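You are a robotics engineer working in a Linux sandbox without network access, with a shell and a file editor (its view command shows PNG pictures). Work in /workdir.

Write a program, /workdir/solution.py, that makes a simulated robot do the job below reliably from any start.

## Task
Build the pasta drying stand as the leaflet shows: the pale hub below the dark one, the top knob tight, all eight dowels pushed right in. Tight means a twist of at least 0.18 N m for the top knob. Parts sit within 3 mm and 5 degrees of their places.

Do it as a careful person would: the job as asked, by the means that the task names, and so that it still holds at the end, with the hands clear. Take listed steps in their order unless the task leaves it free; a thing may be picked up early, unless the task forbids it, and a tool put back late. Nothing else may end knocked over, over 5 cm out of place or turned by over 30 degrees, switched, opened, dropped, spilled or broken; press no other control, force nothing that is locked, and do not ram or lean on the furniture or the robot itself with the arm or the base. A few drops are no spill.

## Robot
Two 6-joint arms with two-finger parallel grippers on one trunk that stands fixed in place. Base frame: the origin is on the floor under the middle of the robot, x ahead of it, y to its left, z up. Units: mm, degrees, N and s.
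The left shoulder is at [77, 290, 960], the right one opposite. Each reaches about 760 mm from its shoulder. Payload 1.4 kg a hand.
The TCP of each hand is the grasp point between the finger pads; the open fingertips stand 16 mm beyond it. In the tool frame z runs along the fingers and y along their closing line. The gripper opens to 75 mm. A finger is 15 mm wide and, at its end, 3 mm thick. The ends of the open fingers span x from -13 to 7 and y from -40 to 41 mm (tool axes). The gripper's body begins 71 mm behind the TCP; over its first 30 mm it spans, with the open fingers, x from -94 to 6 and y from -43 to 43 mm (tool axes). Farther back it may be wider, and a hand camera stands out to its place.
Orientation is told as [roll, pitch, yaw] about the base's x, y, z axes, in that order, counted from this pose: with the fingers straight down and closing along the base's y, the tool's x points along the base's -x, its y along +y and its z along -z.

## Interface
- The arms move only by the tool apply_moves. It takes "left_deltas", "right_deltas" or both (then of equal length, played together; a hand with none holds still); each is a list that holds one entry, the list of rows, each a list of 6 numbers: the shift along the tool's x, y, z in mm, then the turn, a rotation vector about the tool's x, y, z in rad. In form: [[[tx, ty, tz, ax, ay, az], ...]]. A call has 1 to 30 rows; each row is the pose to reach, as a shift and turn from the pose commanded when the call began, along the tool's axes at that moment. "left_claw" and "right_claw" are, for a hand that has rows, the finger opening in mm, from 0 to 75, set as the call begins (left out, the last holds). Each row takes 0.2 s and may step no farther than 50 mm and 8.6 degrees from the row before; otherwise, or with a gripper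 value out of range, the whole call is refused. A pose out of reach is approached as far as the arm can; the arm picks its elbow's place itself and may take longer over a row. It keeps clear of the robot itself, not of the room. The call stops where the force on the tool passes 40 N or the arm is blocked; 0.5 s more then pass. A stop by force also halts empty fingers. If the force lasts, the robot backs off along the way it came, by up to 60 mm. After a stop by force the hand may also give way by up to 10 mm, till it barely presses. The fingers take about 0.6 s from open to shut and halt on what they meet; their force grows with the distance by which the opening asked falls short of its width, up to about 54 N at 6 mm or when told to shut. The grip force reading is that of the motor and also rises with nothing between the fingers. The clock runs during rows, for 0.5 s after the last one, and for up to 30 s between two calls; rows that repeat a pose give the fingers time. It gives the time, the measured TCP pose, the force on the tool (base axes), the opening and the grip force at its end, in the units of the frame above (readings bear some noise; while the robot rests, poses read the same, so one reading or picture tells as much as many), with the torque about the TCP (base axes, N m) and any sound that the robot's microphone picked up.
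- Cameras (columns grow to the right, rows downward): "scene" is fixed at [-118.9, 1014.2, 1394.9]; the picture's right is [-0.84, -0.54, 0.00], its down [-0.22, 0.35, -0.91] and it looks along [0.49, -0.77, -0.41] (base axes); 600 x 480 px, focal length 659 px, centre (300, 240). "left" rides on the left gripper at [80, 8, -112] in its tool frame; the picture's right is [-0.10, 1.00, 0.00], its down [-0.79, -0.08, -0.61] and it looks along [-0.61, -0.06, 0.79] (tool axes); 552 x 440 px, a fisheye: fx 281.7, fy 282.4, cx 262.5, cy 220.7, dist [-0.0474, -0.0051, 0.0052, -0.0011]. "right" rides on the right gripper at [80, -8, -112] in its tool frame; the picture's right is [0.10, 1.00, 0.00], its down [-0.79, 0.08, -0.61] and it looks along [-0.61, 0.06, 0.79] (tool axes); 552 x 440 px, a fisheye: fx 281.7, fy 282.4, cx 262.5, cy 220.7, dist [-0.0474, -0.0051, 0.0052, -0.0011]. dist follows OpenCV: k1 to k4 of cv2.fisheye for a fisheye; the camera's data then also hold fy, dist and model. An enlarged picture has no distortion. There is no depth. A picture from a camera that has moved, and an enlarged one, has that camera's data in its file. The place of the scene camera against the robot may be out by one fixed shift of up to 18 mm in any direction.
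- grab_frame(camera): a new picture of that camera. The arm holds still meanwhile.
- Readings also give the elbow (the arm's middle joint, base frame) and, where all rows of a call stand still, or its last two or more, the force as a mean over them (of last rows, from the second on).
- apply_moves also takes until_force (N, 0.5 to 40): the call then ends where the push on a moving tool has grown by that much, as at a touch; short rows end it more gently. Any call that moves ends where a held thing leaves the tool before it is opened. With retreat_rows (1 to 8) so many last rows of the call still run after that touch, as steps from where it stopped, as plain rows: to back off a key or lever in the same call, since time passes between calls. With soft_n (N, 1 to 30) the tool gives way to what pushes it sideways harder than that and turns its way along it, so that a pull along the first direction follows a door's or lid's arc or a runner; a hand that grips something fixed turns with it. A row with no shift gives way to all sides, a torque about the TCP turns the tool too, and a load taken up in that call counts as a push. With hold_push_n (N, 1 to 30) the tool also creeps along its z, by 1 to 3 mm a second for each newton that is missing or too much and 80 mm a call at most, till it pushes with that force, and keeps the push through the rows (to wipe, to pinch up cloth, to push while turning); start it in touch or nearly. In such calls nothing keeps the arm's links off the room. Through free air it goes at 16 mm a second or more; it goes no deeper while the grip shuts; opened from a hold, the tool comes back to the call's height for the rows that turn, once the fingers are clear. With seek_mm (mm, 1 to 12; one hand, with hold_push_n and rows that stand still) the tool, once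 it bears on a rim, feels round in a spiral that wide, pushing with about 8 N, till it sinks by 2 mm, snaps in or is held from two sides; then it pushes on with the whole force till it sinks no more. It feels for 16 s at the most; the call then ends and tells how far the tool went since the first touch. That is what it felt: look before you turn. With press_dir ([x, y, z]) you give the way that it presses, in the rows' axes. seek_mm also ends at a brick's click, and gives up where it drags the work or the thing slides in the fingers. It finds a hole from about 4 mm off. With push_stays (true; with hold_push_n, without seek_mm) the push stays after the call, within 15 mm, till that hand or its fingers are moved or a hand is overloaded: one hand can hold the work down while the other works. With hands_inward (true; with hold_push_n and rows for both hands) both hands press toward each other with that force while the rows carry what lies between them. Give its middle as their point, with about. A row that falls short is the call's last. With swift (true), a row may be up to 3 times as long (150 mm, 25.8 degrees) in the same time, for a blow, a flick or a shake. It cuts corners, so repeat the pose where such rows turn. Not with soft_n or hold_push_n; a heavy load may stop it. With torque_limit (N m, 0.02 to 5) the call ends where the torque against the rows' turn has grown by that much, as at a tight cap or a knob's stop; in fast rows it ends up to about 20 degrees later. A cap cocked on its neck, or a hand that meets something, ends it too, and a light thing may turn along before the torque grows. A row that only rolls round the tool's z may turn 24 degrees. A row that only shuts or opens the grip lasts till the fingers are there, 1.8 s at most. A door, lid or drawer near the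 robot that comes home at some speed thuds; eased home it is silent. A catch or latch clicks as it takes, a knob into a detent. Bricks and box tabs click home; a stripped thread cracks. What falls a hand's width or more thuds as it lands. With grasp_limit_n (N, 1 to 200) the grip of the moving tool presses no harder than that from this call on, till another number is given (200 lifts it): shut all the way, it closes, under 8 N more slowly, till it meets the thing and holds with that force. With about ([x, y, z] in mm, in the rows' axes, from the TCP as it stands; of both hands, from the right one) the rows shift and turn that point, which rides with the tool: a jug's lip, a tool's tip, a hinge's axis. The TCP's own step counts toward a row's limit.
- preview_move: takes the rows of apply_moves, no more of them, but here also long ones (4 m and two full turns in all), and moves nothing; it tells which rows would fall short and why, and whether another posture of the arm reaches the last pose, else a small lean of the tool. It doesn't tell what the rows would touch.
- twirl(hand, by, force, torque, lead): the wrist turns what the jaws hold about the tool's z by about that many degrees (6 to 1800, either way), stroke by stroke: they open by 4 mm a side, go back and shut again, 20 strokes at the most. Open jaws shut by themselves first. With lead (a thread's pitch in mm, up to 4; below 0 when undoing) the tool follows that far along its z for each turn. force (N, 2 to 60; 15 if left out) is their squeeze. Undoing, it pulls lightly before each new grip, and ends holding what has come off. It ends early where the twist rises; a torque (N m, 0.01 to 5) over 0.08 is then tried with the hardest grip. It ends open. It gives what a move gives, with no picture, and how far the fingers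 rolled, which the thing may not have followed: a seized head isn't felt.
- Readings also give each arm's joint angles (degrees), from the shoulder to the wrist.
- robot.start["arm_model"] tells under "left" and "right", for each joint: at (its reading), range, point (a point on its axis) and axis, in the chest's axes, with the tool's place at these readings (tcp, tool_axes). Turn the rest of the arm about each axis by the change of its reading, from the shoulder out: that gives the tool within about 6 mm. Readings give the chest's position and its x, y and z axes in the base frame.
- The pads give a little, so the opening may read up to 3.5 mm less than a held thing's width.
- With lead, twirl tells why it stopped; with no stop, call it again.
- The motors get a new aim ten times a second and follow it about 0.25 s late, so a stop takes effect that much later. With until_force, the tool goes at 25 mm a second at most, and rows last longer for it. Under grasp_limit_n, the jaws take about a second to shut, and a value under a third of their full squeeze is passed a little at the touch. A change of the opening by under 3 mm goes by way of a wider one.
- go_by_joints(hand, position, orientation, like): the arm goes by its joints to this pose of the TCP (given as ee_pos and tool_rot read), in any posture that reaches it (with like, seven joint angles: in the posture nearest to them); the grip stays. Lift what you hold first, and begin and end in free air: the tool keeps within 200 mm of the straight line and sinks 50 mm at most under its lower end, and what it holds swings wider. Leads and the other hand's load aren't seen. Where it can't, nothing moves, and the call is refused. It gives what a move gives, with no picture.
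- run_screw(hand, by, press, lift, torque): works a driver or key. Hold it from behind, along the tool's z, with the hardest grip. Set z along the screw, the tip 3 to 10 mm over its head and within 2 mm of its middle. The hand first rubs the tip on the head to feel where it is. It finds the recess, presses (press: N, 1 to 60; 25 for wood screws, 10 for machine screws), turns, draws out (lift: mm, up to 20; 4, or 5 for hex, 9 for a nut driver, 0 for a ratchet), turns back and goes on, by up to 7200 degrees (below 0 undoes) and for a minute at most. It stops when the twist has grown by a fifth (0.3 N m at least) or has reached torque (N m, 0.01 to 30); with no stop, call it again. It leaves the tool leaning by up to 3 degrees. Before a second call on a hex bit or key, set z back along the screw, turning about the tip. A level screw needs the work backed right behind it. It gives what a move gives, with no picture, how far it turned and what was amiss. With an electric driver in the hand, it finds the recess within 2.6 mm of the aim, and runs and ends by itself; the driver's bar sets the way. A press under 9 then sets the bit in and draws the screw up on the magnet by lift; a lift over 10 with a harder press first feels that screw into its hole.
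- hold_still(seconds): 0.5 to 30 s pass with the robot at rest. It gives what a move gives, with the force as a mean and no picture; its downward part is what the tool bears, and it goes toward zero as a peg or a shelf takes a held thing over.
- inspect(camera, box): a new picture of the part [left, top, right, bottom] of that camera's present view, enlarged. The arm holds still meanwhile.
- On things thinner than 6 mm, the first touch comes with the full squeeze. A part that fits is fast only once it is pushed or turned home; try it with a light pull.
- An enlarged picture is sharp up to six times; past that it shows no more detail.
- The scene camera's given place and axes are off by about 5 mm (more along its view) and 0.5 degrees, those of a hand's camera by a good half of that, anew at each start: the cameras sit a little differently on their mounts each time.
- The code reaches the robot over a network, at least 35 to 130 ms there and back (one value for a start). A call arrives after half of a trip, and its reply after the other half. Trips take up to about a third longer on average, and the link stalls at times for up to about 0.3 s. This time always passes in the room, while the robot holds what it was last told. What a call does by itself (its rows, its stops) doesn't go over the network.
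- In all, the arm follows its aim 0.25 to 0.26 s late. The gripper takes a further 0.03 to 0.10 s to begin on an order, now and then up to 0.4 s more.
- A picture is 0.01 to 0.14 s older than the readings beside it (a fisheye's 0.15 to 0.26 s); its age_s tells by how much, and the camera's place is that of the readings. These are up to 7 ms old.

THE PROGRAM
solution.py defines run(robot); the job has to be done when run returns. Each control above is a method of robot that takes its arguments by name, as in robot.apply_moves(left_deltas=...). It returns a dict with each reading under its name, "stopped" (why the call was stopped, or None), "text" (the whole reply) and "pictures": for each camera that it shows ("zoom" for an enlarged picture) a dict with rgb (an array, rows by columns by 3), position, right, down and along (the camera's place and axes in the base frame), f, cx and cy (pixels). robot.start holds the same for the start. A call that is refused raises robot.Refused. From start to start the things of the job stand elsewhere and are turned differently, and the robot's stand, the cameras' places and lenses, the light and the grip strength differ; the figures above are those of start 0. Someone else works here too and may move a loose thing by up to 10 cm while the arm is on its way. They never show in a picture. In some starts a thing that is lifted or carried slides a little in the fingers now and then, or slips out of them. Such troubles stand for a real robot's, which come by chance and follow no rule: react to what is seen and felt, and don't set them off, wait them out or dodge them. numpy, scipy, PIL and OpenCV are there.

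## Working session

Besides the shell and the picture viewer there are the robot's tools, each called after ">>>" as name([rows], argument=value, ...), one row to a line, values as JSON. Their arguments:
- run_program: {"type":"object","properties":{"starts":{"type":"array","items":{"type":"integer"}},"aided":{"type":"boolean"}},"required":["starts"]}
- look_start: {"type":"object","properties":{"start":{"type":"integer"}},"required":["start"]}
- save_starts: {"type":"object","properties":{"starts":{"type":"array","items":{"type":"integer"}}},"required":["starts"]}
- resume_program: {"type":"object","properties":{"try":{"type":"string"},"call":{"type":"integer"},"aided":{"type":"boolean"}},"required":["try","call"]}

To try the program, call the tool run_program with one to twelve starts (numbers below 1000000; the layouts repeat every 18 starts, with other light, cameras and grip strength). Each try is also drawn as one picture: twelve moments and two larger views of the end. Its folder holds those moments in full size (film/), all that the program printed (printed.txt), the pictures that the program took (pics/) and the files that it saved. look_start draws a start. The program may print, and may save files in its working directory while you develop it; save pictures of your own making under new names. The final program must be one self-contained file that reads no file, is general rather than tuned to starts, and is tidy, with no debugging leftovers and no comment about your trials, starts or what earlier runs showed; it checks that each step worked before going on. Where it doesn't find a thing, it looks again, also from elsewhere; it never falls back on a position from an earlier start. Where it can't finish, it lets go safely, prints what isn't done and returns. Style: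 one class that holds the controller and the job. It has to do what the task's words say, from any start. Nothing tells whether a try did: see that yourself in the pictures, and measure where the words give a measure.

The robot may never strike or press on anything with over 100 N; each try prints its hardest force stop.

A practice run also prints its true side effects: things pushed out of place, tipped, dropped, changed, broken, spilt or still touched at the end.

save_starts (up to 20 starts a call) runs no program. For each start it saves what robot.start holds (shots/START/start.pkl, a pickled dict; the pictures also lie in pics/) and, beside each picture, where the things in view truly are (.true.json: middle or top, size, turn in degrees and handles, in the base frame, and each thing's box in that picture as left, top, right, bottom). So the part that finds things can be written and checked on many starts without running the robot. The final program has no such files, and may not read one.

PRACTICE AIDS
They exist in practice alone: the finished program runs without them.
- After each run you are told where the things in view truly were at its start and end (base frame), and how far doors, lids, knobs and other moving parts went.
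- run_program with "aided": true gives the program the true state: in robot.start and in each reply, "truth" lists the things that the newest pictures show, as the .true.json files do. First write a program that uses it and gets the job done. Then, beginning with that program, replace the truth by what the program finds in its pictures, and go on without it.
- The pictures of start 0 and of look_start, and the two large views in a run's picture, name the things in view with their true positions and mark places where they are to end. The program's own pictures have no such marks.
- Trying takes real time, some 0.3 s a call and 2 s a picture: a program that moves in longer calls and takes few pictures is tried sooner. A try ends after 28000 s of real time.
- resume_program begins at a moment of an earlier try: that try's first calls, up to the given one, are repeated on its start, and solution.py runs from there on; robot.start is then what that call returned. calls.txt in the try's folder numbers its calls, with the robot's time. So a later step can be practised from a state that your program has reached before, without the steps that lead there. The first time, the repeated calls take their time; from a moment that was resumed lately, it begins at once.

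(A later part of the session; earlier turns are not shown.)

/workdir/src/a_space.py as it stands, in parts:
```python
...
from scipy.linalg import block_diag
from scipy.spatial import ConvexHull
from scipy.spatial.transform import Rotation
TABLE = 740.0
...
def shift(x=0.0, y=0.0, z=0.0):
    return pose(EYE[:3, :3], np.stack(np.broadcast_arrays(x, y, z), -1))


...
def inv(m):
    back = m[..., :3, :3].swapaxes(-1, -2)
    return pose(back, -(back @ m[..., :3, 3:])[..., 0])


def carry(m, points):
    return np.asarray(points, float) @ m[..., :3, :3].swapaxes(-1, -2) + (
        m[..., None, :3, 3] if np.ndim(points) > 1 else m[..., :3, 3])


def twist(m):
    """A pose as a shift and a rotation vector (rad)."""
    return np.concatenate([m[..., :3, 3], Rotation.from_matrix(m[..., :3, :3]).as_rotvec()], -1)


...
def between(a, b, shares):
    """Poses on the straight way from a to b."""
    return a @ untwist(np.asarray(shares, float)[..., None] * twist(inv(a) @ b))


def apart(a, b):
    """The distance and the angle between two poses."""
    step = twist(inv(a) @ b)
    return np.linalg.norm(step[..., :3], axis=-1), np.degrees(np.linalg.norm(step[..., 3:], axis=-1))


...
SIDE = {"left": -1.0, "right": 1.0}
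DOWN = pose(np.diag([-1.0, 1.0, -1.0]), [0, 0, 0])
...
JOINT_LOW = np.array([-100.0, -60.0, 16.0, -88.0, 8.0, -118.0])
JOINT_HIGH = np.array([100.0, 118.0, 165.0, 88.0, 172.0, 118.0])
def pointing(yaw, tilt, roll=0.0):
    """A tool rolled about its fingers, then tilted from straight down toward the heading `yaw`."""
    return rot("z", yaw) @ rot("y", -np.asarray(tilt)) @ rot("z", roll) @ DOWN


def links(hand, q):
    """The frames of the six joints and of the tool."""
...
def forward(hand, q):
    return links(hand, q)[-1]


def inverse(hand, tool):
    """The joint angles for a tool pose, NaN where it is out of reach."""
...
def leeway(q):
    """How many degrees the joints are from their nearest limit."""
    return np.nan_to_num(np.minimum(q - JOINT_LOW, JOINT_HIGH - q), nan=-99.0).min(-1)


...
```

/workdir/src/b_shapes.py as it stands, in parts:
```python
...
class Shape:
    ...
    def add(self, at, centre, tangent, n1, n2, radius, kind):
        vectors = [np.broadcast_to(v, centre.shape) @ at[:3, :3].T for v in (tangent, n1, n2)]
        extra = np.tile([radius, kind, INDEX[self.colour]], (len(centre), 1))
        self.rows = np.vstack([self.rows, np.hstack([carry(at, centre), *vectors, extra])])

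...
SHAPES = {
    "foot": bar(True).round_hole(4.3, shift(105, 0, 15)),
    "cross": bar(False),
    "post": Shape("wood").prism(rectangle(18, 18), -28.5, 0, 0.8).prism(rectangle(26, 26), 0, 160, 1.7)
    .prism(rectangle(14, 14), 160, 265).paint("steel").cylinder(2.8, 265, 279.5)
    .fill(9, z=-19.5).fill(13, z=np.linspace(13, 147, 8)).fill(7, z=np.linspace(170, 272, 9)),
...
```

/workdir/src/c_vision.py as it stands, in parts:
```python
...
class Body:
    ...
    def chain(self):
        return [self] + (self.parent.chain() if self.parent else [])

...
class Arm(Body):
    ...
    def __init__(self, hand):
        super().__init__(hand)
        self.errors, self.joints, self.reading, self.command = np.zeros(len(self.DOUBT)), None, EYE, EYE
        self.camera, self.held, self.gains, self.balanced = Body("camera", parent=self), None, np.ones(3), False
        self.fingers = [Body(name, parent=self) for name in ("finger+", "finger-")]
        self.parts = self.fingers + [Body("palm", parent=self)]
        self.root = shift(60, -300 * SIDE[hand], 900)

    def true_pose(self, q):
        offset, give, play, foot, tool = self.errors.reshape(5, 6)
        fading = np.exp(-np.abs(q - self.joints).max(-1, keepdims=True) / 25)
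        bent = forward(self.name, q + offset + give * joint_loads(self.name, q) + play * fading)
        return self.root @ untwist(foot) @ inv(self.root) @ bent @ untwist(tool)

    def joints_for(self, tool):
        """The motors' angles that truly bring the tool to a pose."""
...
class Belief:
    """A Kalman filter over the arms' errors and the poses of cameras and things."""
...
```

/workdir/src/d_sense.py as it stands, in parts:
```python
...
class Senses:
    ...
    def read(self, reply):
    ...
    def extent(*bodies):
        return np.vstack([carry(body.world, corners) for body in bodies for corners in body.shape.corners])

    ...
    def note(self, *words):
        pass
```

```bash
cd /workdir; cat src/d_sense.py; cat dev/util.py; cat dev/t10.py
```

```text
from c_vision import *


# ---------------------------------------------------------------- the job

# How each kind of part lies on the table: colour, pose, heights at which its footprint is solid, its symmetry about
# the vertical and the turns that its footprint leaves open.
LYING = {
    "foot": ("wood", shift(z=15), (2, 14), 180, (0, 180)),
    "cross": ("wood", shift(z=15), (16, 28), 180, (0,)),
    "post": ("wood", shift(-125, 0, 13) @ rot("y", 90), (8, 19), 360, (0,)),
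    "pale": ("wood", shift(z=14), (2, 26), 1, range(0, 90, 15)),
    "dark": ("dark", shift(z=14), (2, 26), 1, range(0, 90, 15)),
    "spacer": ("green", shift(z=20), (2, 38), 1, range(0, 90, 15)),
    "disc": ("white", shift(z=5), (2, 8), 1, range(0, 90, 15)),
    "knob": ("red", EYE, (18, 28), 1, (0,)),
    "block": ("wood", shift(z=15), (2, 28), 90, (0,)),
    "dowel": ("wood", shift(z=17) @ rot("y", 90), (17,), 180, (0,)),
}
ROD_IN_BLOCK = shift(z=63)


class GiveUp(Exception):
    """A step cannot be finished."""


class Senses:
    def __init__(self, robot):
        self.robot, self.belief, self.things, self.surveys = robot, Belief(), [], []
        self.left, self.right = self.arms = Arm("left"), Arm("right")
        for arm in self.arms:
            self.belief.enlist(arm, Arm.DOUBT)
            self.belief.enlist(arm.camera, spread(2.5, 0.4))
        self.read(robot.start)
        for arm in self.arms:
            arm.camera.local = inv(arm.reading) @ camera_pose(robot.start["pictures"][arm.name])

    # ------------------------------------------------------------ seeing

    def read(self, reply):
        self.reply = reply
        for arm in self.arms:
            turn = Rotation.from_euler("xyz", reply[arm.name + "_tool_rot"], degrees=True).as_matrix()
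            reading = pose(turn, reply[arm.name + "_ee_pos"]) @ DOWN
            joints, told = inverse(arm.name, reading), np.delete(reply[arm.name + "_joint angles"], 2)
            self.belief.follow(arm, reading, joints if np.abs(joints - told).max() < 1 else told)
            arm.width = reply[arm.name + "_gripper_width"]
            for finger, side in zip(arm.fingers, (1, -1)):
                finger.local = shift(y=side * arm.width / 2)
        return reply

    def other(self, arm):
        return self.right if arm is self.left else self.left

    def named(self, name):
        return [thing for thing in self.things if thing.name == name]

    def blockers(self):
        return self.things + self.left.parts + self.right.parts

    def wide_view(self, arm):
        picture = self.robot.grab_frame(camera=arm.name)["pictures"][arm.name]
        arm.lens = View(picture, arm.camera)
        gains = arm.lens.white_balance()
        if gains is not None and not arm.balanced:
            arm.gains, arm.balanced = gains / gains[1], True
        return View(picture, arm.camera, arm.gains * (1.0 if gains is None else gains[1]))

    def close_view(self, arm, points, margin=12):
        """An enlarged picture round some points, or None if they are out of sight."""
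        seen = carry(inv(arm.camera.world), points)
        pixels = arm.lens.project(seen)
        pixels = pixels[arm.lens.contains(pixels) & (seen[:, 2] > 10)]
        if not len(pixels):
            return None
        half = np.clip(np.ptp(pixels, axis=0).max() / 2 + margin, 40, 170)
        middle = np.clip((pixels.min(0) + pixels.max(0)) / 2, half, arm.lens.size - half)
        box = np.r_[middle - half, middle + half].astype(int).tolist()
        picture = self.robot.inspect(camera=arm.name, box=box)["pictures"]["zoom"]
        return View(picture, arm.camera, arm.gains)

    @staticmethod
    def extent(*bodies):
        return np.vstack([carry(body.world, corners) for body in bodies for corners in body.shape.corners])

    def track(self, views, bodies):
        """Fits bodies to the views and leaves out those that are not where they should be. Gives those met."""
        blockers = self.blockers()
        shown = {b: [v for v in views if (v.edges(b, blockers, 60)[4] == 0).sum() > 8] for b in bodies}
        bodies, saved = [b for b in bodies if shown[b]], self.belief.save()
        self.missed = []
        while bodies:
            doubt = {(b, v): self.sideways_doubt(b, v) for b in bodies for v in shown[b]}
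            for view in views:
                rough = [b for b in bodies if doubt.get((b, view), 0) > 3 and b.name != "dowel"]
                if rough:
                    self.belief.align(view, rough, blockers, min(3 * max(doubt[b, view] for b in rough), 70))
            reach = np.clip(3 * max(doubt.values()), 2, 10)
            scores = self.belief.fit(views, bodies, blockers, [r for r in (10, 7, 5, 3, 2, 1.3, 1) if r <= reach])
            worst = min(score.share for score in scores.values())
            if worst > 0.4:
                return scores
            self.belief.load(saved)
            self.missed += [b for b in bodies if scores[b].share <= min(worst + 0.15, 0.4)]
            bodies = [b for b in bodies if b not in self.missed]
        return {}

    def sideways_doubt(self, body, view):
        middle = carry(inv(view.camera.world), self.extent(body).mean(0))
        at = inv(body.world) @ view.camera.world @ shift(*middle)
        return self.belief.doubt(body, view.camera, at)[:2].max()

    def lacking(self, name):
        return len(self.named(name)) < (8 if name == "dowel" else 1)

    def discover(self, arm, view, names, zoom=True):
        """Searches a view for parts that are not known yet."""
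        for name in names:
            colour, rest, heights, symmetry, _ = LYING[name]
            while self.lacking(name):
                taken = sum((footprint(thing.shape, thing.world) for thing in self.things if thing.parent is None),
                            np.zeros((len(MAP_X), len(MAP_Y)), np.float32))
                skip = cv2.dilate(taken, np.ones((5, 5))) > 0
                places = view.spot(SHAPES[name], colour, rest, heights, range(0, symmetry, 5), skip)
                if not any(self.identify(arm, view, name, place, zoom) for place in places):
                    break

    def identify(self, arm, view, name, place, zoom):
        """Tries which part, turned which way, best explains the picture at a place, and adds it if one does."""
        corners = self.extent(Body(name, place), *([Body("rod", place @ ROD_IN_BLOCK)] if name == "block" else []))
        covered = np.any([part.shape.hides(carry(inv(part.world), corners), carry(inv(part.world) @ arm.camera.world, [0, 0, 0]), 3)
                          for part in arm.parts], 0)
        if not view.contains(view.pixels(corners), 5).all() or covered.mean() > 0.1:
            return False
        if view.on_table(Body(name, place), arm.parts) < 0.2:
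            return False
        if name in ("pale", "block", "dark"):
            top = view.sample(view.pixels(carry(place, np.c_[polygon(19, 12), np.full(12, 14)]))[:, None])
            if (np.median(top[..., 1]) < 72) != (name == "dark"):
                return False
        if zoom:
            view = self.close_view(arm, corners)
        saved, results = self.belief.save(), []
        for rival in ("foot", "cross") if name in ("foot", "cross") else (name,):
            _, rest, _, _, turns = LYING[rival]
            for turn in turns:
                body = self.belief.enlist(Body(rival, place @ inv(rest) @ rot("z", turn) @ rest), np.zeros(6))
                self.loosen_on_table(body, 30, 10)
                group = [body] + ([self.belief.enlist(Body("rod", ROD_IN_BLOCK, body), spread(0.5, 1.5))]
                                  if name == "block" else [])
                blockers = self.blockers() + group
                matches = list(self.belief.fit([view], group, blockers, (9, 7, 5, 3, 2, 1.3)).values())
                match, alone = matches[0], view.on_table(body, blockers) > (0.6 if name == "dowel" else 0.35)
                good = alone and match.weakest > 0.5 and match.count > 25 and min(m.share for m in matches) > 0.65
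                results.append((match.share + 0.5 * match.holes, good, group, self.belief.save(), vars(match), view.on_table(body, blockers), matches[-1].share))
                self.belief.load(saved)
        _, good, group, fitted, *more = max(results, key=lambda result: result[0])
        self.note("identify", name, place[:2, 3].round(), group[0].name, good, np.round(sorted(r[0] for r in results)[-2:], 2), np.round(list(more[0].values()) + more[1:], 2))
        if not good or not self.lacking(group[0].name):
            return False
        self.belief.load(fitted)
        self.things += group
        return True

    def review(self, looks):
        """Goes through the looks again with fresh doubts, and forgets the things that most of them deny."""
        now, votes = self.reply, dict.fromkeys(self.things, 0)
        self.belief.cov[:] = 0
        for arm in self.arms:
            self.belief.cov[arm.slot, arm.slot] = np.diag(Arm.DOUBT ** 2)
            self.belief.loosen(arm.camera, spread(2.5, 0.4))
        for thing in self.things:
            if thing.parent:
                self.belief.loosen(thing, spread(0.5, 1.5))
            else:
                self.loosen_on_table(thing, 25, 5)
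        for reply, arm, view, bodies in looks:
            self.read(reply)
            for thing in self.track([view], bodies or self.things):
                votes[thing] = votes.get(thing, 0) + 1
            for thing in self.missed:
                votes[thing] = votes.get(thing, 0) - 1
        self.things = [thing for thing in self.things if votes[thing.chain()[-1]] > 0]
        self.read(now)

    def loosen_on_table(self, thing, mm, degrees):
        middle = shift(*self.extent(thing).mean(0))
        self.belief.loosen(thing, spread((mm, mm, 0.6 if thing.name == "dowel" else 0.1), (0.1, 0.1, degrees)),
                           inv(thing.world) @ middle)

    def note(self, *words):
        pass
import sys,json,pickle,time
sys.path.insert(0,'/workdir/src')
from c_vision import *
cv2.setNumThreads(1)
np.set_printoptions(precision=2,suppress=True,linewidth=200)
NAMES={'drilled foot bar':'foot','cross bar':'cross','post':'post','lifting rod':'rod','pale hub':'pale','dark hub':'dark','spacer':'spacer','cover disc':'disc','dowel':'dowel'}
def truth(s):
    T={}
    for c in ['scene','left','right']:
        for t in json.load(open(f'/workdir/shots/{s%18}/pics/000_{c}.true.json'))['things']:
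            T[(t['name'],tuple(t['centre']))]=t
    B=[]
    for t in T.values():
        n=NAMES.get(t['name'])
        if n is None: continue
        m=shift(*t['centre'])@rot('z',t['yaw'])
        if n=='post': m=m@rot('x',-90)@shift(z=-125.5)
        if n=='dowel': m=m@rot('x',90)
        B.append(Body(n,m))
        if n=='rod': B.append(Body('block',m@shift(z=-63)))
    return B
def draw(view,sightings,k=1):
    im=cv2.resize(np.ascontiguousarray(view.picture['rgb'][:,:,::-1]),None,fx=k,fy=k,interpolation=cv2.INTER_CUBIC)
    for s in sightings:
        if s.view is view:
            for p,g in zip(view.project(s.edges[0]),s.met()): cv2.circle(im,tuple((((p+.5)*k-.5)*16).astype(int)),10,(0,255,0) if g else (255,0,255),-1,cv2.LINE_AA,4)
    return im
def compare(things,s):
    T=truth(s); out=[]
    for b in things:
        c=[t for t in T if t.name==b.name]
        if not c: continue
        t=min(c,key=lambda t:apart(t.world,b.world)[0])
        ax=2 if b.name in('post','dowel') else 0
        yaw=lambda m:np.degrees(np.arctan2(m[1,ax],m[0,ax]))
        sym=dict(foot=360,cross=180,post=360,dowel=180).get(b.name,90)
        out.append('%s(%.0f,%.0f|%.0f)'%(b.name[:3],*(b.world-t.world)[:2,3],(yaw(b.world)-yaw(t.world)+sym/2)%sym-sym/2))
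    return ' '.join(out)
from util import *
from d_sense import *
class Fake:
    def __init__(s,k):
        s.start=pickle.load(open(f'/workdir/shots/{k}/start.pkl','rb')); s.L=pickle.load(open(f'/workdir/runs/011_start{k}/log.pkl','rb')); s.i=0
    def grab_frame(s,camera): return {'pictures':s.L[s.i]['pics']}
verbose=len(sys.argv)==2
for k in map(int,sys.argv[1:]):
    R=Fake(k); J=Senses(R); t0=time.time()
    if verbose: J.note=lambda *a:print('   ',*a)
    looks=[]
    for i in (0,1,2,3):
        e=R.L[i]; R.i=i; J.read(e['r'])
        for arm in J.arms:
            v=J.wide_view(arm)
            if i==0:
                z=View(e['zooms'][arm.name],arm.camera,arm.gains); sc=J.belief.fit([z],arm.fingers,arm.parts,(5,4,3,2,1.3,1)); looks.append((e['r'],arm,z,arm.fingers))
            sc=J.track([v],J.things); looks.append((e['r'],arm,v,None))
            J.discover(arm,v,[n for n in LYING if n!='dowel'],False)
    for it in range(1):
        J.review(looks)
        for r,arm,v,b in looks[::-1]:
            if not b and len(J.things)<18: J.read(r); J.track([v],J.things); J.discover(arm,v,LYING,False)
        print(k,len(J.things),'%.1fs'%(time.time()-t0),compare(J.things,k),J.belief.doubt(J.things[0]))
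```

View /workdir/start0/pics/000_scene.png

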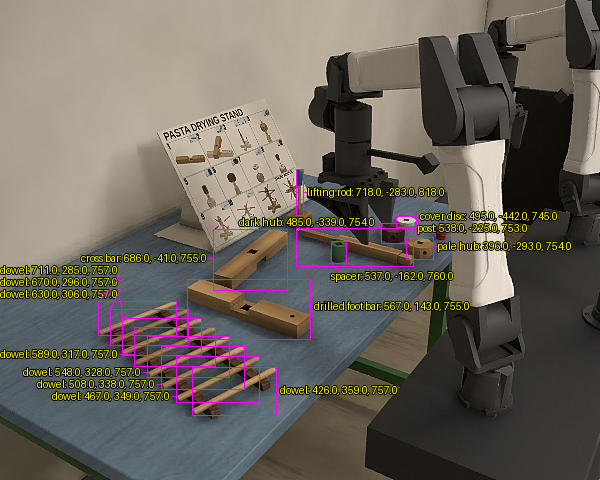

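```bash
cd /workdir; cat dev/lay.py; python3 dev/lay.py | cut -c1-260; ls pics v old; cat dev/exp3.py
```

```text
import json,sys
sys.path.insert(0,'/workdir/dev')
from geo import *
S=shapes()
im=np.full((3*560,6*330,3),255,np.uint8)
for s in range(18):
    B=truth_bodies(s,S)
    ox,oy=(s%6)*330,(s//6)*560
    def px(p): return np.c_[ox+(p[:,0]-100)*0.44,oy+280-p[:,1]*0.44].astype(np.int32)
    col=dict(foot=(0,100,200),cross=(0,170,230),post=(100,100,0),pale=(120,200,250),dark=(20,40,80),spacer=(0,160,0),disc=(180,180,180),rod=(255,0,0),block=(100,150,200),dowel=(50,120,180))
    for b in B:
        for h in b.shape.hulls:
            cv2.fillConvexPoly(im,cv2.convexHull(px(carry(b.world,h))),col[b.name])
    for y in (300,-300):
        a=np.linspace(-1.5,1.5,50); cv2.polylines(im,[px(np.c_[60+570*np.cos(a),y+570*np.sin(a)])],False,(200,200,200))
    for x in range(200,900,100): cv2.polylines(im,[px(np.array([[x,-10],[x,10]]))],False,(0,0,0))
    cv2.putText(im,str(s),(ox+5,oy+20),0,0.7,(0,0,0),2)
    d=sorted([b.world[:2,3].round().astype(int).tolist() for b in B if b.name=='dowel'])
    print(s,' '.join('%s(%d,%d,%d)'%(b.name,*b.world[:2,3],np.degrees(np.arctan2(*(b.world[1::-1,2] if b.name=='post' else b.world[1::-1,0])))) for b in sorted(B,key=lambda b:b.name) if b.name not in('dowel','block')),'dow',len(d),d[0],d[-1])
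cv2.imwrite('v/a.png',im)
0 cross(686,-41,-83) dark(485,-339,-63) disc(495,-442,14) foot(567,143,-180) pale(396,-293,-86) post(412,-222,0) rod(718,-283,-176) spacer(537,-162,55) dow 8 [426, 359] [711, 285]
1 cross(436,95,-71) dark(476,-239,100) disc(601,-187,124) foot(657,210,7) pale(367,-268,-178) post(373,-75,-6) rod(561,-275,-165) spacer(400,-342,-50) dow 8 [349, 386] [641, 423]
2 cross(501,231,3) dark(512,-270,-59) disc(653,-380,57) foot(547,51,-115) pale(392,-294,171) post(465,-185,13) rod(503,-366,-149) spacer(383,-64,-140) dow 8 [398, 394] [690, 425]
3 cross(540,191,-178) dark(460,-286,-110) disc(552,-274,-119) foot(442,62,168) pale(360,-260,176) post(401,-178,4) rod(498,-385,-143) spacer(538,-57,47) dow 8 [416, 400] [709, 372]
4 cross(614,360,84) dark(368,-236,83) disc(491,-309,165) foot(323,139,105) pale(268,-206,115) post(255,-47,-14) rod(480,-221,165) spacer(479,147,-103) dow 8 [252, 469] [546, 461]
5 cross(359,132,-103) dark(444,-207,-89) disc(435,-425,147) foot(428,-43,-178) pale(296,-216,-161) post(295,-119,-1) rod(451,-319,-166) spacer(311,-306,-117) dow 8 [291, 411] [579, 467]
6 cross(626,103,-19) dark(448,-312,-99) disc(504,-34,109) foot(357,34,108) pale(296,-240,-87) post(339,-153,0) rod(547,-321,144) spacer(638,-79,-158) dow 8 [446, 384] [710, 256]
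7 cross(647,41,-64) dark(427,-240,-122) disc(516,-230,-168) foot(385,23,-39) pale(312,-293,79) post(283,-166,6) rod(488,-349,175) spacer(351,-376,-87) dow 8 [294, 286] [568, 394]
8 cross(631,76,-114) dark(471,-268,-101) disc(585,-464,66) foot(373,22,88) pale(379,-247,-94) post(339,-174,3) rod(530,-349,-169) spacer(491,4,-138) dow 8 [386, 361] [679, 393]
9 cross(354,108,50) dark(366,-305,-78) disc(419,-56,90) foot(607,104,115) pale(239,-254,-107) post(269,-188,3) rod(531,-313,171) spacer(493,46,155) dow 8 [249, 341] [521, 454]
10 cross(579,78,175) dark(379,-319,-98) disc(356,-409,67) foot(485,-80,8) pale(248,-351,-64) post(275,-238,1) rod(458,-413,165) spacer(545,-324,136) dow 8 [252, 272] [517, 399]
11 cross(595,278,174) dark(479,-227,8) disc(667,-256,36) foot(476,99,-59) pale(375,-232,-169) post(381,-136,13) rod(570,-278,179) spacer(543,-355,-16) dow 8 [376, 415] [670, 412]
12 cross(510,205,-9) dark(463,-268,-96) disc(537,-53,-101) foot(645,80,-166) pale(335,-289,106) post(387,-177,-1) rod(569,-326,-141) spacer(408,81,-166) dow 8 [334, 366] [628, 369]
13 cross(325,94,80) dark(451,-207,34) disc(590,-31,155) foot(515,151,32) pale(312,-201,141) post(291,-104,0) rod(583,-283,150) spacer(511,-21,-110) dow 8 [381, 413] [669, 470]
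14 cross(455,130,7) dark(433,-390,-107) disc(353,-177,44) foot(493,-77,71) pale(332,-381,-58) post(406,-268,3) rod(586,-332,164) spacer(488,-520,-26) dow 8 [342, 305] [636, 284]
15 cross(518,-54,-96) dark(401,-361,-43) disc(522,-492,34) foot(364,-76,-86) pale(293,-365,-10) post(287,-246,-5) rod(573,-334,142) spacer(655,-258,47) dow 8 [421, 171] [708, 235]
16 cross(461,114,-3) dark(409,-301,99) disc(295,-103,-86) foot(534,-100,-8) pale(291,-400,77) post(339,-233,12) rod(532,-461,169) spacer(476,-383,65) dow 8 [354, 275] [640, 342]
17 cross(579,191,-90) dark(394,-160,-87) disc(337,15,-121) foot(351,187,-16) pale(325,-250,-88) post(248,-65,2) rod(437,-268,-176) spacer(276,-156,130) dow 8 [330, 520] [619, 466]
old:
a3.py
exp1.py
exp2.py
exp3.py
geo.py
geofit.py
kin.py
kin0.py
lay.py
t1.py
t2.py
t3.py
t4.py
t5.py
t6.py
t7.py
vis.py

pics:

v:
a.png
leaf.png
parts.png
sc0.png
sc1.png
sc2.png
import sys, pickle
sys.path.insert(0,'/workdir/dev')
from kin import *
def tool(p,yaw=0,tilt=0):
    return shift(*p)@rot('z',yaw)@rot('y',-tilt)@pose(DOWN,[0,0,0])
DB=np.array([0.27,1.05,0.35,0.4,0.5,0.38])
def run(robot):
    log=[]; cmd={}
    rng=np.random.default_rng(1)
    def go(h,T):
        robot.go_by_joints(hand=h,position=T[:3,3].tolist(),orientation=rpy(T).tolist()); cmd[h]=T
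    def play(Q,tag,goal):
        a={}
        for h in Q:
            a[h+'_deltas']=[[twist(inv(cmd[h])@forward(h,q)).tolist() for q in Q[h]]]
            cmd[h]=forward(h,Q[h][-1])
        r=robot.apply_moves(**a)
        r.pop('pictures',None)
        log.append(dict(tag=tag,Q=Q,r=r,goal=goal)); pickle.dump(log,open('log.pkl','wb'))
        return {h:inverse(h,read_pose(r,h)) for h in Q}
    for pi,(p,yaw,tilt) in enumerate((([430,150,850],-20,0),([430,150,1060],-20,35))):
        T={'left':tool(p,yaw,tilt),'right':tool(np.array(p)*[1,-1,1],-yaw,tilt)}
        for h in T: go(h,T[h])
        q0={h:inverse(h,T[h]) for h in T}
        for n,hold,a0,a1 in ((4,1,2,1),(8,1,2,0.8),(16,1,1.8,0.5),(6,2,1.8,0.8),(12,2,1.5,0.6)):
            for k in range(4):
                s=rng.choice([-1,1],6); e=rng.normal(0,0.4,6); g={h:q0[h]+e for h in T}
                play({h:[g[h]]+[g[h]+s*DB*a*(-1)**i for i,a in enumerate(np.linspace(a0,a1,n)) for _ in range(hold)]+[g[h]] for h in T},('dith',n,hold),g)
        for f,hold in ((1.0,2),(0.8,2),(1.0,1)):
          for k in range(3):
            e=rng.normal(0,0.6,6); g={h:q0[h]+e for h in T}
            q=play({h:[g[h]] for h in T},('loop',f,hold,0),g)
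            for it in range(4):
                Q={}
                for h in T:
                    d=g[h]-q[h]; on=np.abs(d)>0.1
                    Q[h]=[np.where(on,g[h]+np.sign(d)*DB*f,q[h])]*hold+[np.where(on,g[h],q[h])]
                q=play(Q,('loop',f,hold,it+1),g)
        for ff in (0,1):
          for d in ([0,0,-1],[0.7,-0.7,0]):
            ln=lambda h,s: inverse(h,shift(*(np.array(d)*[1,-SIDE[h],1]*s))@T[h])
            sg={h:np.clip((ln(h,1)-ln(h,0))/0.02,-1,1)*DB*ff for h in T}
            play({h:[ln(h,-30)]*2+[ln(h,s)+sg[h] for s in (-24,-18,-12,-6,-3,0)] for h in T},('line',ff,d[2],0),{h:ln(h,0) for h in T})
            for i in range(1,6):
                play({h:[ln(h,3*i-s)+sg[h] for s in (2,1,0)] for h in T},('line',ff,d[2],1),{h:ln(h,3*i) for h in T})
```

```bash
cd /workdir; cat > src/e_move.py <<'EOF'
from d_sense import *
from scipy.sparse.csgraph import dijkstra

FRICTION = np.array([0.27, 1.05, 0.35, 0.4, 0.5, 0.38])
SAG = np.array([0, 0.15, 0.1, 0, 0, 0])
LEVERS = np.array([8.0, 8.0, 7.0, 4.5, 3.5, 2.0])
LINK_BALLS = {1: [[0, 0, z, 50] for z in (70, 135, 200, 264)],
              2: [[x, 0, 60, 46] for x in (50, 115, 180, 245)],
              3: [[40, 0, 30, 46], [74, 0, 45, 42]]}
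UP = np.array([0.0, 0.0, 1.0])


class Blocked(Exception):
    """A move met something or has no free way."""


class Motion(Senses):

    # ------------------------------------------------------------ room

    def load(self, arm):
        """Balls, in the tool's axes, that fill what rides in a hand."""
        return [np.c_[carry(inv(arm.world) @ thing.world, thing.shape.balls[:, :3]), thing.shape.balls[:, 3]]
                for thing in self.things if arm in thing.chain()]

    def balls(self, arm, q, width, load=()):
        """Centres and radii of balls that fill an arm at each of the joint angles q."""
        hand = np.vstack([SHAPES["finger+"].balls + [0, width / 2, 0, 0], SHAPES["finger-"].balls - [0, width / 2, 0, 0],
                          SHAPES["palm"].balls + [0, 0, 0, 3], *load])
        frames = links(arm.name, q)
        groups = [(arm.true_pose(q), hand)] + [(frames[i], np.array(balls)) for i, balls in LINK_BALLS.items()]
        return (np.concatenate([carry(frame, balls[:, :3]) for frame, balls in groups], -2),
                np.concatenate([balls[:, 3] for _, balls in groups]))

    def clearance(self, arm, q, width, load=(), ignore=()):
        """How far (up to 40 mm) an arm keeps from the table, the things and the other arm at each of q."""
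        centres, radii = self.balls(arm, q, width, load)
        gaps = np.minimum(centres[..., 2] - TABLE - radii, 40.0)
        radii = np.broadcast_to(radii, gaps.shape)
        low, high = centres - radii[..., None] - 40, centres + radii[..., None] + 40
        for thing in self.things + self.fixtures:
            if thing not in ignore and arm not in thing.chain():
                corners = self.extent(thing)
                near = ((high > corners.min(0)) & (low < corners.max(0))).all(-1)
                if near.any():
                    distance = thing.shape.distance(carry(inv(thing.world), centres[near]))
                    gaps[near] = np.minimum(gaps[near], distance - radii[near])
        other = self.other(arm)
        if other not in ignore:
            points, sizes = self.balls(other, other.joints, other.width)
            near = ((high > points.min(0) - 55) & (low < points.max(0) + 55)).all(-1)
            distance = (cdist(centres[near], points) - sizes).min(-1, initial=99.0)
            gaps[near] = np.minimum(gaps[near], distance - radii[near] - 6)
        return gaps.min(-1)

    def route(self, arm, goal, margin=22.0):
        """Joint angles from the present ones to the goal between which the arm and its load pass freely."""
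        start, load, random = arm.joints, self.load(arm), np.random.default_rng(0)
        ends = self.clearance(arm, np.array([start, goal]), arm.width, load)

        def free(a, b):
            q = np.linspace(a, b, int(np.abs(b - a) @ LEVERS / 12) + 2)
            gone = np.linalg.norm((q[:, None] - [start, goal]) * LEVERS, axis=-1)
            return (self.clearance(arm, q, arm.width, load) >= np.minimum((ends - 1.5 + 0.15 * gone).min(1), margin)).all()

        if free(start, goal):
            return np.array([start, goal])
        around = np.array([start, goal, (start + goal) / 2, arm.rest])[random.integers(4, size=500)]
        raised = shift(*random.normal([0, 0, 60], 60, (500, 3)).T) @ forward(arm.name, around)
        vias = np.vstack([inverse(arm.name, raised[:250]), around[250:] + random.normal(0, 1, (250, 6)) * 130 / LEVERS])
        vias = vias[leeway(vias) > 2]
        nodes = np.vstack([start, goal, vias[self.clearance(arm, vias, arm.width, load) > margin + 3]])
        cost, passed = cdist(nodes * LEVERS, nodes * LEVERS) + 120, set()
        for _ in range(600):
            total, before = dijkstra(cost, indices=1, return_predecessors=True)
            if np.isinf(total[0]):
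                break
            path = [0]
            while path[-1] != 1:
                path.append(before[path[-1]])
            for a, b in set(itertools.pairwise(path)) - passed:
                if not free(nodes[a], nodes[b]):
                    cost[a, b] = cost[b, a] = np.inf
                    break
                passed.add((a, b))
            else:
                return nodes[path]
        raise Blocked("no free way")

    # ------------------------------------------------------------ moving

    def play(self, arm, aims, claw=None, **options):
        """Sends the motors through tool poses. Tells why they stopped early, if they did."""
        if claw is not None:
            options[arm.name + "_claw"] = float(claw)
        for first in range(0, len(aims), 30):
            rows = aims[first:first + 30]
            options[arm.name + "_deltas"] = [twist(inv(arm.command) @ rows).tolist()]
            stopped = self.read(self.robot.apply_moves(**options))["stopped"]
            arm.command = rows[-1]
            if stopped or "hold_push_n" in options or "soft_n" in options:
                arm.command, arm.in_step = arm.reading, False
            self.note("play", arm, len(rows), options)
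            if stopped:
                return stopped
        return None

    def fall_in_step(self, arm):
        """Makes the commanded pose known again."""
        if not arm.in_step:
            aim = forward(arm.name, np.clip(arm.joints - SAG, JOINT_LOW + 1.5, JOINT_HIGH - 1.5))
            turn = Rotation.from_matrix((aim @ DOWN)[:3, :3]).as_euler("xyz", degrees=True)
            self.read(self.robot.go_by_joints(hand=arm.name, position=aim[:3, 3].tolist(), orientation=turn.tolist()))
            arm.command, arm.in_step = aim, True

    @staticmethod
    def paced(arm, q, pace):
        """Aims along a fine path of joint angles, with steps up to `pace` mm and a gentle start and end."""
        poses = forward(arm.name, q)
        mm, degrees = apart(poses[:-1], poses[1:])
        gone = np.r_[0, np.cumsum(np.max([mm, 5.5 * degrees, 4 * np.abs(np.diff(q, axis=0)).max(1)], 0) + 1e-6)]
        for count in itertools.count(1):
            steps = np.minimum(np.minimum(np.arange(1, count + 1), np.arange(count, 0, -1)) * 12.0, pace)
            if steps.sum() >= gone[-1]:
                at = np.cumsum(steps) / steps.sum() * gone[-1]
                return forward(arm.name, np.transpose([np.interp(at, gone, joint) for joint in q.T]))

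    def travel(self, arm, goal, claw=None):
        """Takes an arm through free air to joint angles."""
        self.fall_in_step(arm)
        path = self.route(arm, goal) - SAG
        path[0] = inverse(arm.name, arm.command)
        aims = [self.paced(arm, np.linspace(a, b, 40), 42) for a, b in itertools.pairwise(path)]
        if stopped := self.play(arm, np.concatenate(aims), claw):
            raise Blocked(stopped)

    def slide(self, arm, tool, pace=20, **options):
        """Takes the tool straight to a pose, the motors leading by what friction takes. Tells why it stopped early."""
        q = arm.joints_for(between(arm.world, tool, np.linspace(0, 1, 21)))
        q = q[:np.argmax(np.r_[leeway(q) < 0.3, True])]
        if len(q) < 2:
            raise Blocked("out of reach")
        lead = np.clip(np.gradient(q, axis=0) * 20 / np.maximum(np.abs(q[-1] - q[0]).max() * 0.05, 0.15), -1, 1)
        q = np.clip(q - SAG + lead * FRICTION * 0.8, JOINT_LOW + 0.2, JOINT_HIGH - 0.2)
        return self.play(arm, self.paced(arm, q, pace), **options)

    def settle(self, arm, tool, within=0.6, rounds=3):
        """Nudges the joints one by one against their friction until the tool is at a pose close by."""
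        for _ in range(rounds):
            goal = arm.joints_for(tool)
            if leeway(goal) < 1.2:
                raise Blocked("out of reach")
            mm, degrees = apart(arm.world, tool)
            if max(mm, 2 * degrees) < within:
                return
            off = goal - arm.joints
            goal = np.where(np.abs(off) > 0.08, goal, arm.joints) - SAG
            push = goal + np.sign(off) * (np.abs(off) > 0.08) * FRICTION
            self.play(arm, forward(arm.name, np.array([push, push, goal])))

    def grip(self, arm, width, force=200):
        self.play(arm, np.array([arm.command] * 2), width, grasp_limit_n=force)
EOF
sed -i 's/^from scipy.spatial import ConvexHull/from scipy.sparse.csgraph import dijkstra\nfrom scipy.spatial import ConvexHull\nfrom scipy.spatial.distance import cdist/' src/a_space.py
sed -i '/^from scipy.sparse.csgraph/d' src/e_move.py
python3 - <<'EOF'
import re
p='/workdir/src/c_vision.py'; s=open(p).read()
s=s.replace("""        self.root = shift(60, -300 * SIDE[hand], 900)
""","""        self.root, self.in_step = shift(60, -300 * SIDE[hand], 900), False
        self.rest = inverse(hand, shift(270, -380 * SIDE[hand], 990) @ pointing(0, 10))
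""")
open(p,'w').write(s)
p='/workdir/src/d_sense.py'; s=open(p).read()
s=s.replace("self.things, self.surveys = robot, Belief(), [], []","self.things, self.fixtures = robot, Belief(), [], []")
open(p,'w').write(s)
EOF
python3 - <<'EOF'
import json
for t in json.load(open('/workdir/shots/3/pics/000_scene.true.json'))['things'][:12]: print(str(t)[:230])
EOF
cat runs/011_start0/calls.txt | head -8 | cut -c1-200; ls runs/011_start0; cat dev/exp4.py
```

```text
{'name': 'drilled foot bar', 'centre': [442.0, 62.0, 755.0], 'size': [260.0, 44.0, 30.0], 'yaw': 168.0, 'tilt': 0, 'foot_top_z': [740.0, 770.0], 'box': [160, 237, 307, 278]}
{'name': 'cross bar', 'centre': [540.0, 191.0, 755.0], 'size': [260.0, 44.0, 30.0], 'yaw': -178.0, 'tilt': 0, 'foot_top_z': [740.0, 770.0], 'box': [195, 201, 321, 245]}
{'name': 'post', 'centre': [527.0, -168.0, 753.0], 'size': [26.0, 26.0, 307.0], 'yaw': -85.0, 'tilt': 90, 'foot_top_z': [740.0, 766.0], 'box': [241, 280, 415, 346]}
{'name': 'lifting rod', 'centre': [498.0, -385.0, 818.0], 'size': [16.0, 16.0, 140.0], 'yaw': -143.0, 'tilt': 0, 'foot_top_z': [748.0, 888.0], 'box': [397, 303, 415, 395]}
{'name': 'pale hub', 'centre': [360.0, -260.0, 754.0], 'size': [56.0, 56.0, 28.0], 'yaw': 176.0, 'tilt': 0, 'foot_top_z': [740.0, 768.0], 'box': [229, 350, 278, 398]}
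{'name': 'dowel', 'centre': [416.0, 400.0, 757.0], 'size': [10.0, 10.0, 160.0], 'yaw': 175.0, 'tilt': 90, 'foot_top_z': [751.0, 763.0], 'box': [170, 185, 184, 212]}
{'name': 'dowel', 'centre': [458.0, 396.0, 757.0], 'size': [10.0, 10.0, 160.0], 'yaw': 175.0, 'tilt': 90, 'foot_top_z': [751.0, 763.0], 'box': [191, 189, 203, 209]}
{'name': 'dowel', 'centre': [499.0, 392.0, 757.0], 'size': [10.0, 10.0, 160.0], 'yaw': 175.0, 'tilt': 90, 'foot_top_z': [751.0, 763.0], 'box': [205, 181, 222, 207]}
{'name': 'dowel', 'centre': [541.0, 388.0, 757.0], 'size': [10.0, 10.0, 160.0], 'yaw': 175.0, 'tilt': 90, 'foot_top_z': [751.0, 763.0], 'box': [222, 179, 241, 204]}
{'name': 'dark hub', 'centre': [460.0, -286.0, 754.0], 'size': [56.0, 56.0, 28.0], 'yaw': -110.0, 'tilt': 0, 'foot_top_z': [740.0, 768.0], 'box': [310, 342, 356, 387]}
{'name': 'dowel', 'centre': [583.0, 384.0, 757.0], 'size': [10.0, 10.0, 160.0], 'yaw': 175.0, 'tilt': 90, 'foot_top_z': [751.0, 763.0], 'box': [239, 177, 259, 202]}
{'name': 'dowel', 'centre': [625.0, 380.0, 757.0], 'size': [10.0, 10.0, 160.0], 'yaw': 175.0, 'tilt': 90, 'foot_top_z': [751.0, 763.0], 'box': [255, 175, 277, 200]}
1 1.3 s go_by_joints
2 2.3 s go_by_joints
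3 3.4 s hold_still
4 3.4 s grab_frame
5 3.5 s grab_frame
6 3.6 s inspect
7 3.7 s inspect
8 5.0 s go_by_joints
calls.txt
film
film.png
log.pkl
pics
printed.txt
solution.py
import sys, pickle
sys.path.insert(0,'/workdir/src')
from a_space import *
def run(robot):
    log=[]
    for x,y,z,yaw,tilt in ((290,380,1000,8,5),(300,150,1000,-15,5),(420,150,1050,-10,22),(420,380,1050,5,22)):
        for h in SIDE:
            T=shift(x,-SIDE[h]*y,z)@pointing(-SIDE[h]*yaw,tilt)
            robot.go_by_joints(hand=h,position=T[:3,3].tolist(),orientation=Rotation.from_matrix((T@DOWN)[:3,:3]).as_euler('xyz',degrees=True).tolist())
        r=robot.hold_still(seconds=0.5)
        e=dict(r=r,pics={h:robot.grab_frame(camera=h)['pictures'][h] for h in SIDE})
        if not log: e['zooms']={h:robot.inspect(camera=h,box=[120,130,420,430])['pictures']['zoom'] for h in SIDE}
        log.append(e)
    pickle.dump(log,open('log.pkl','wb'))
```

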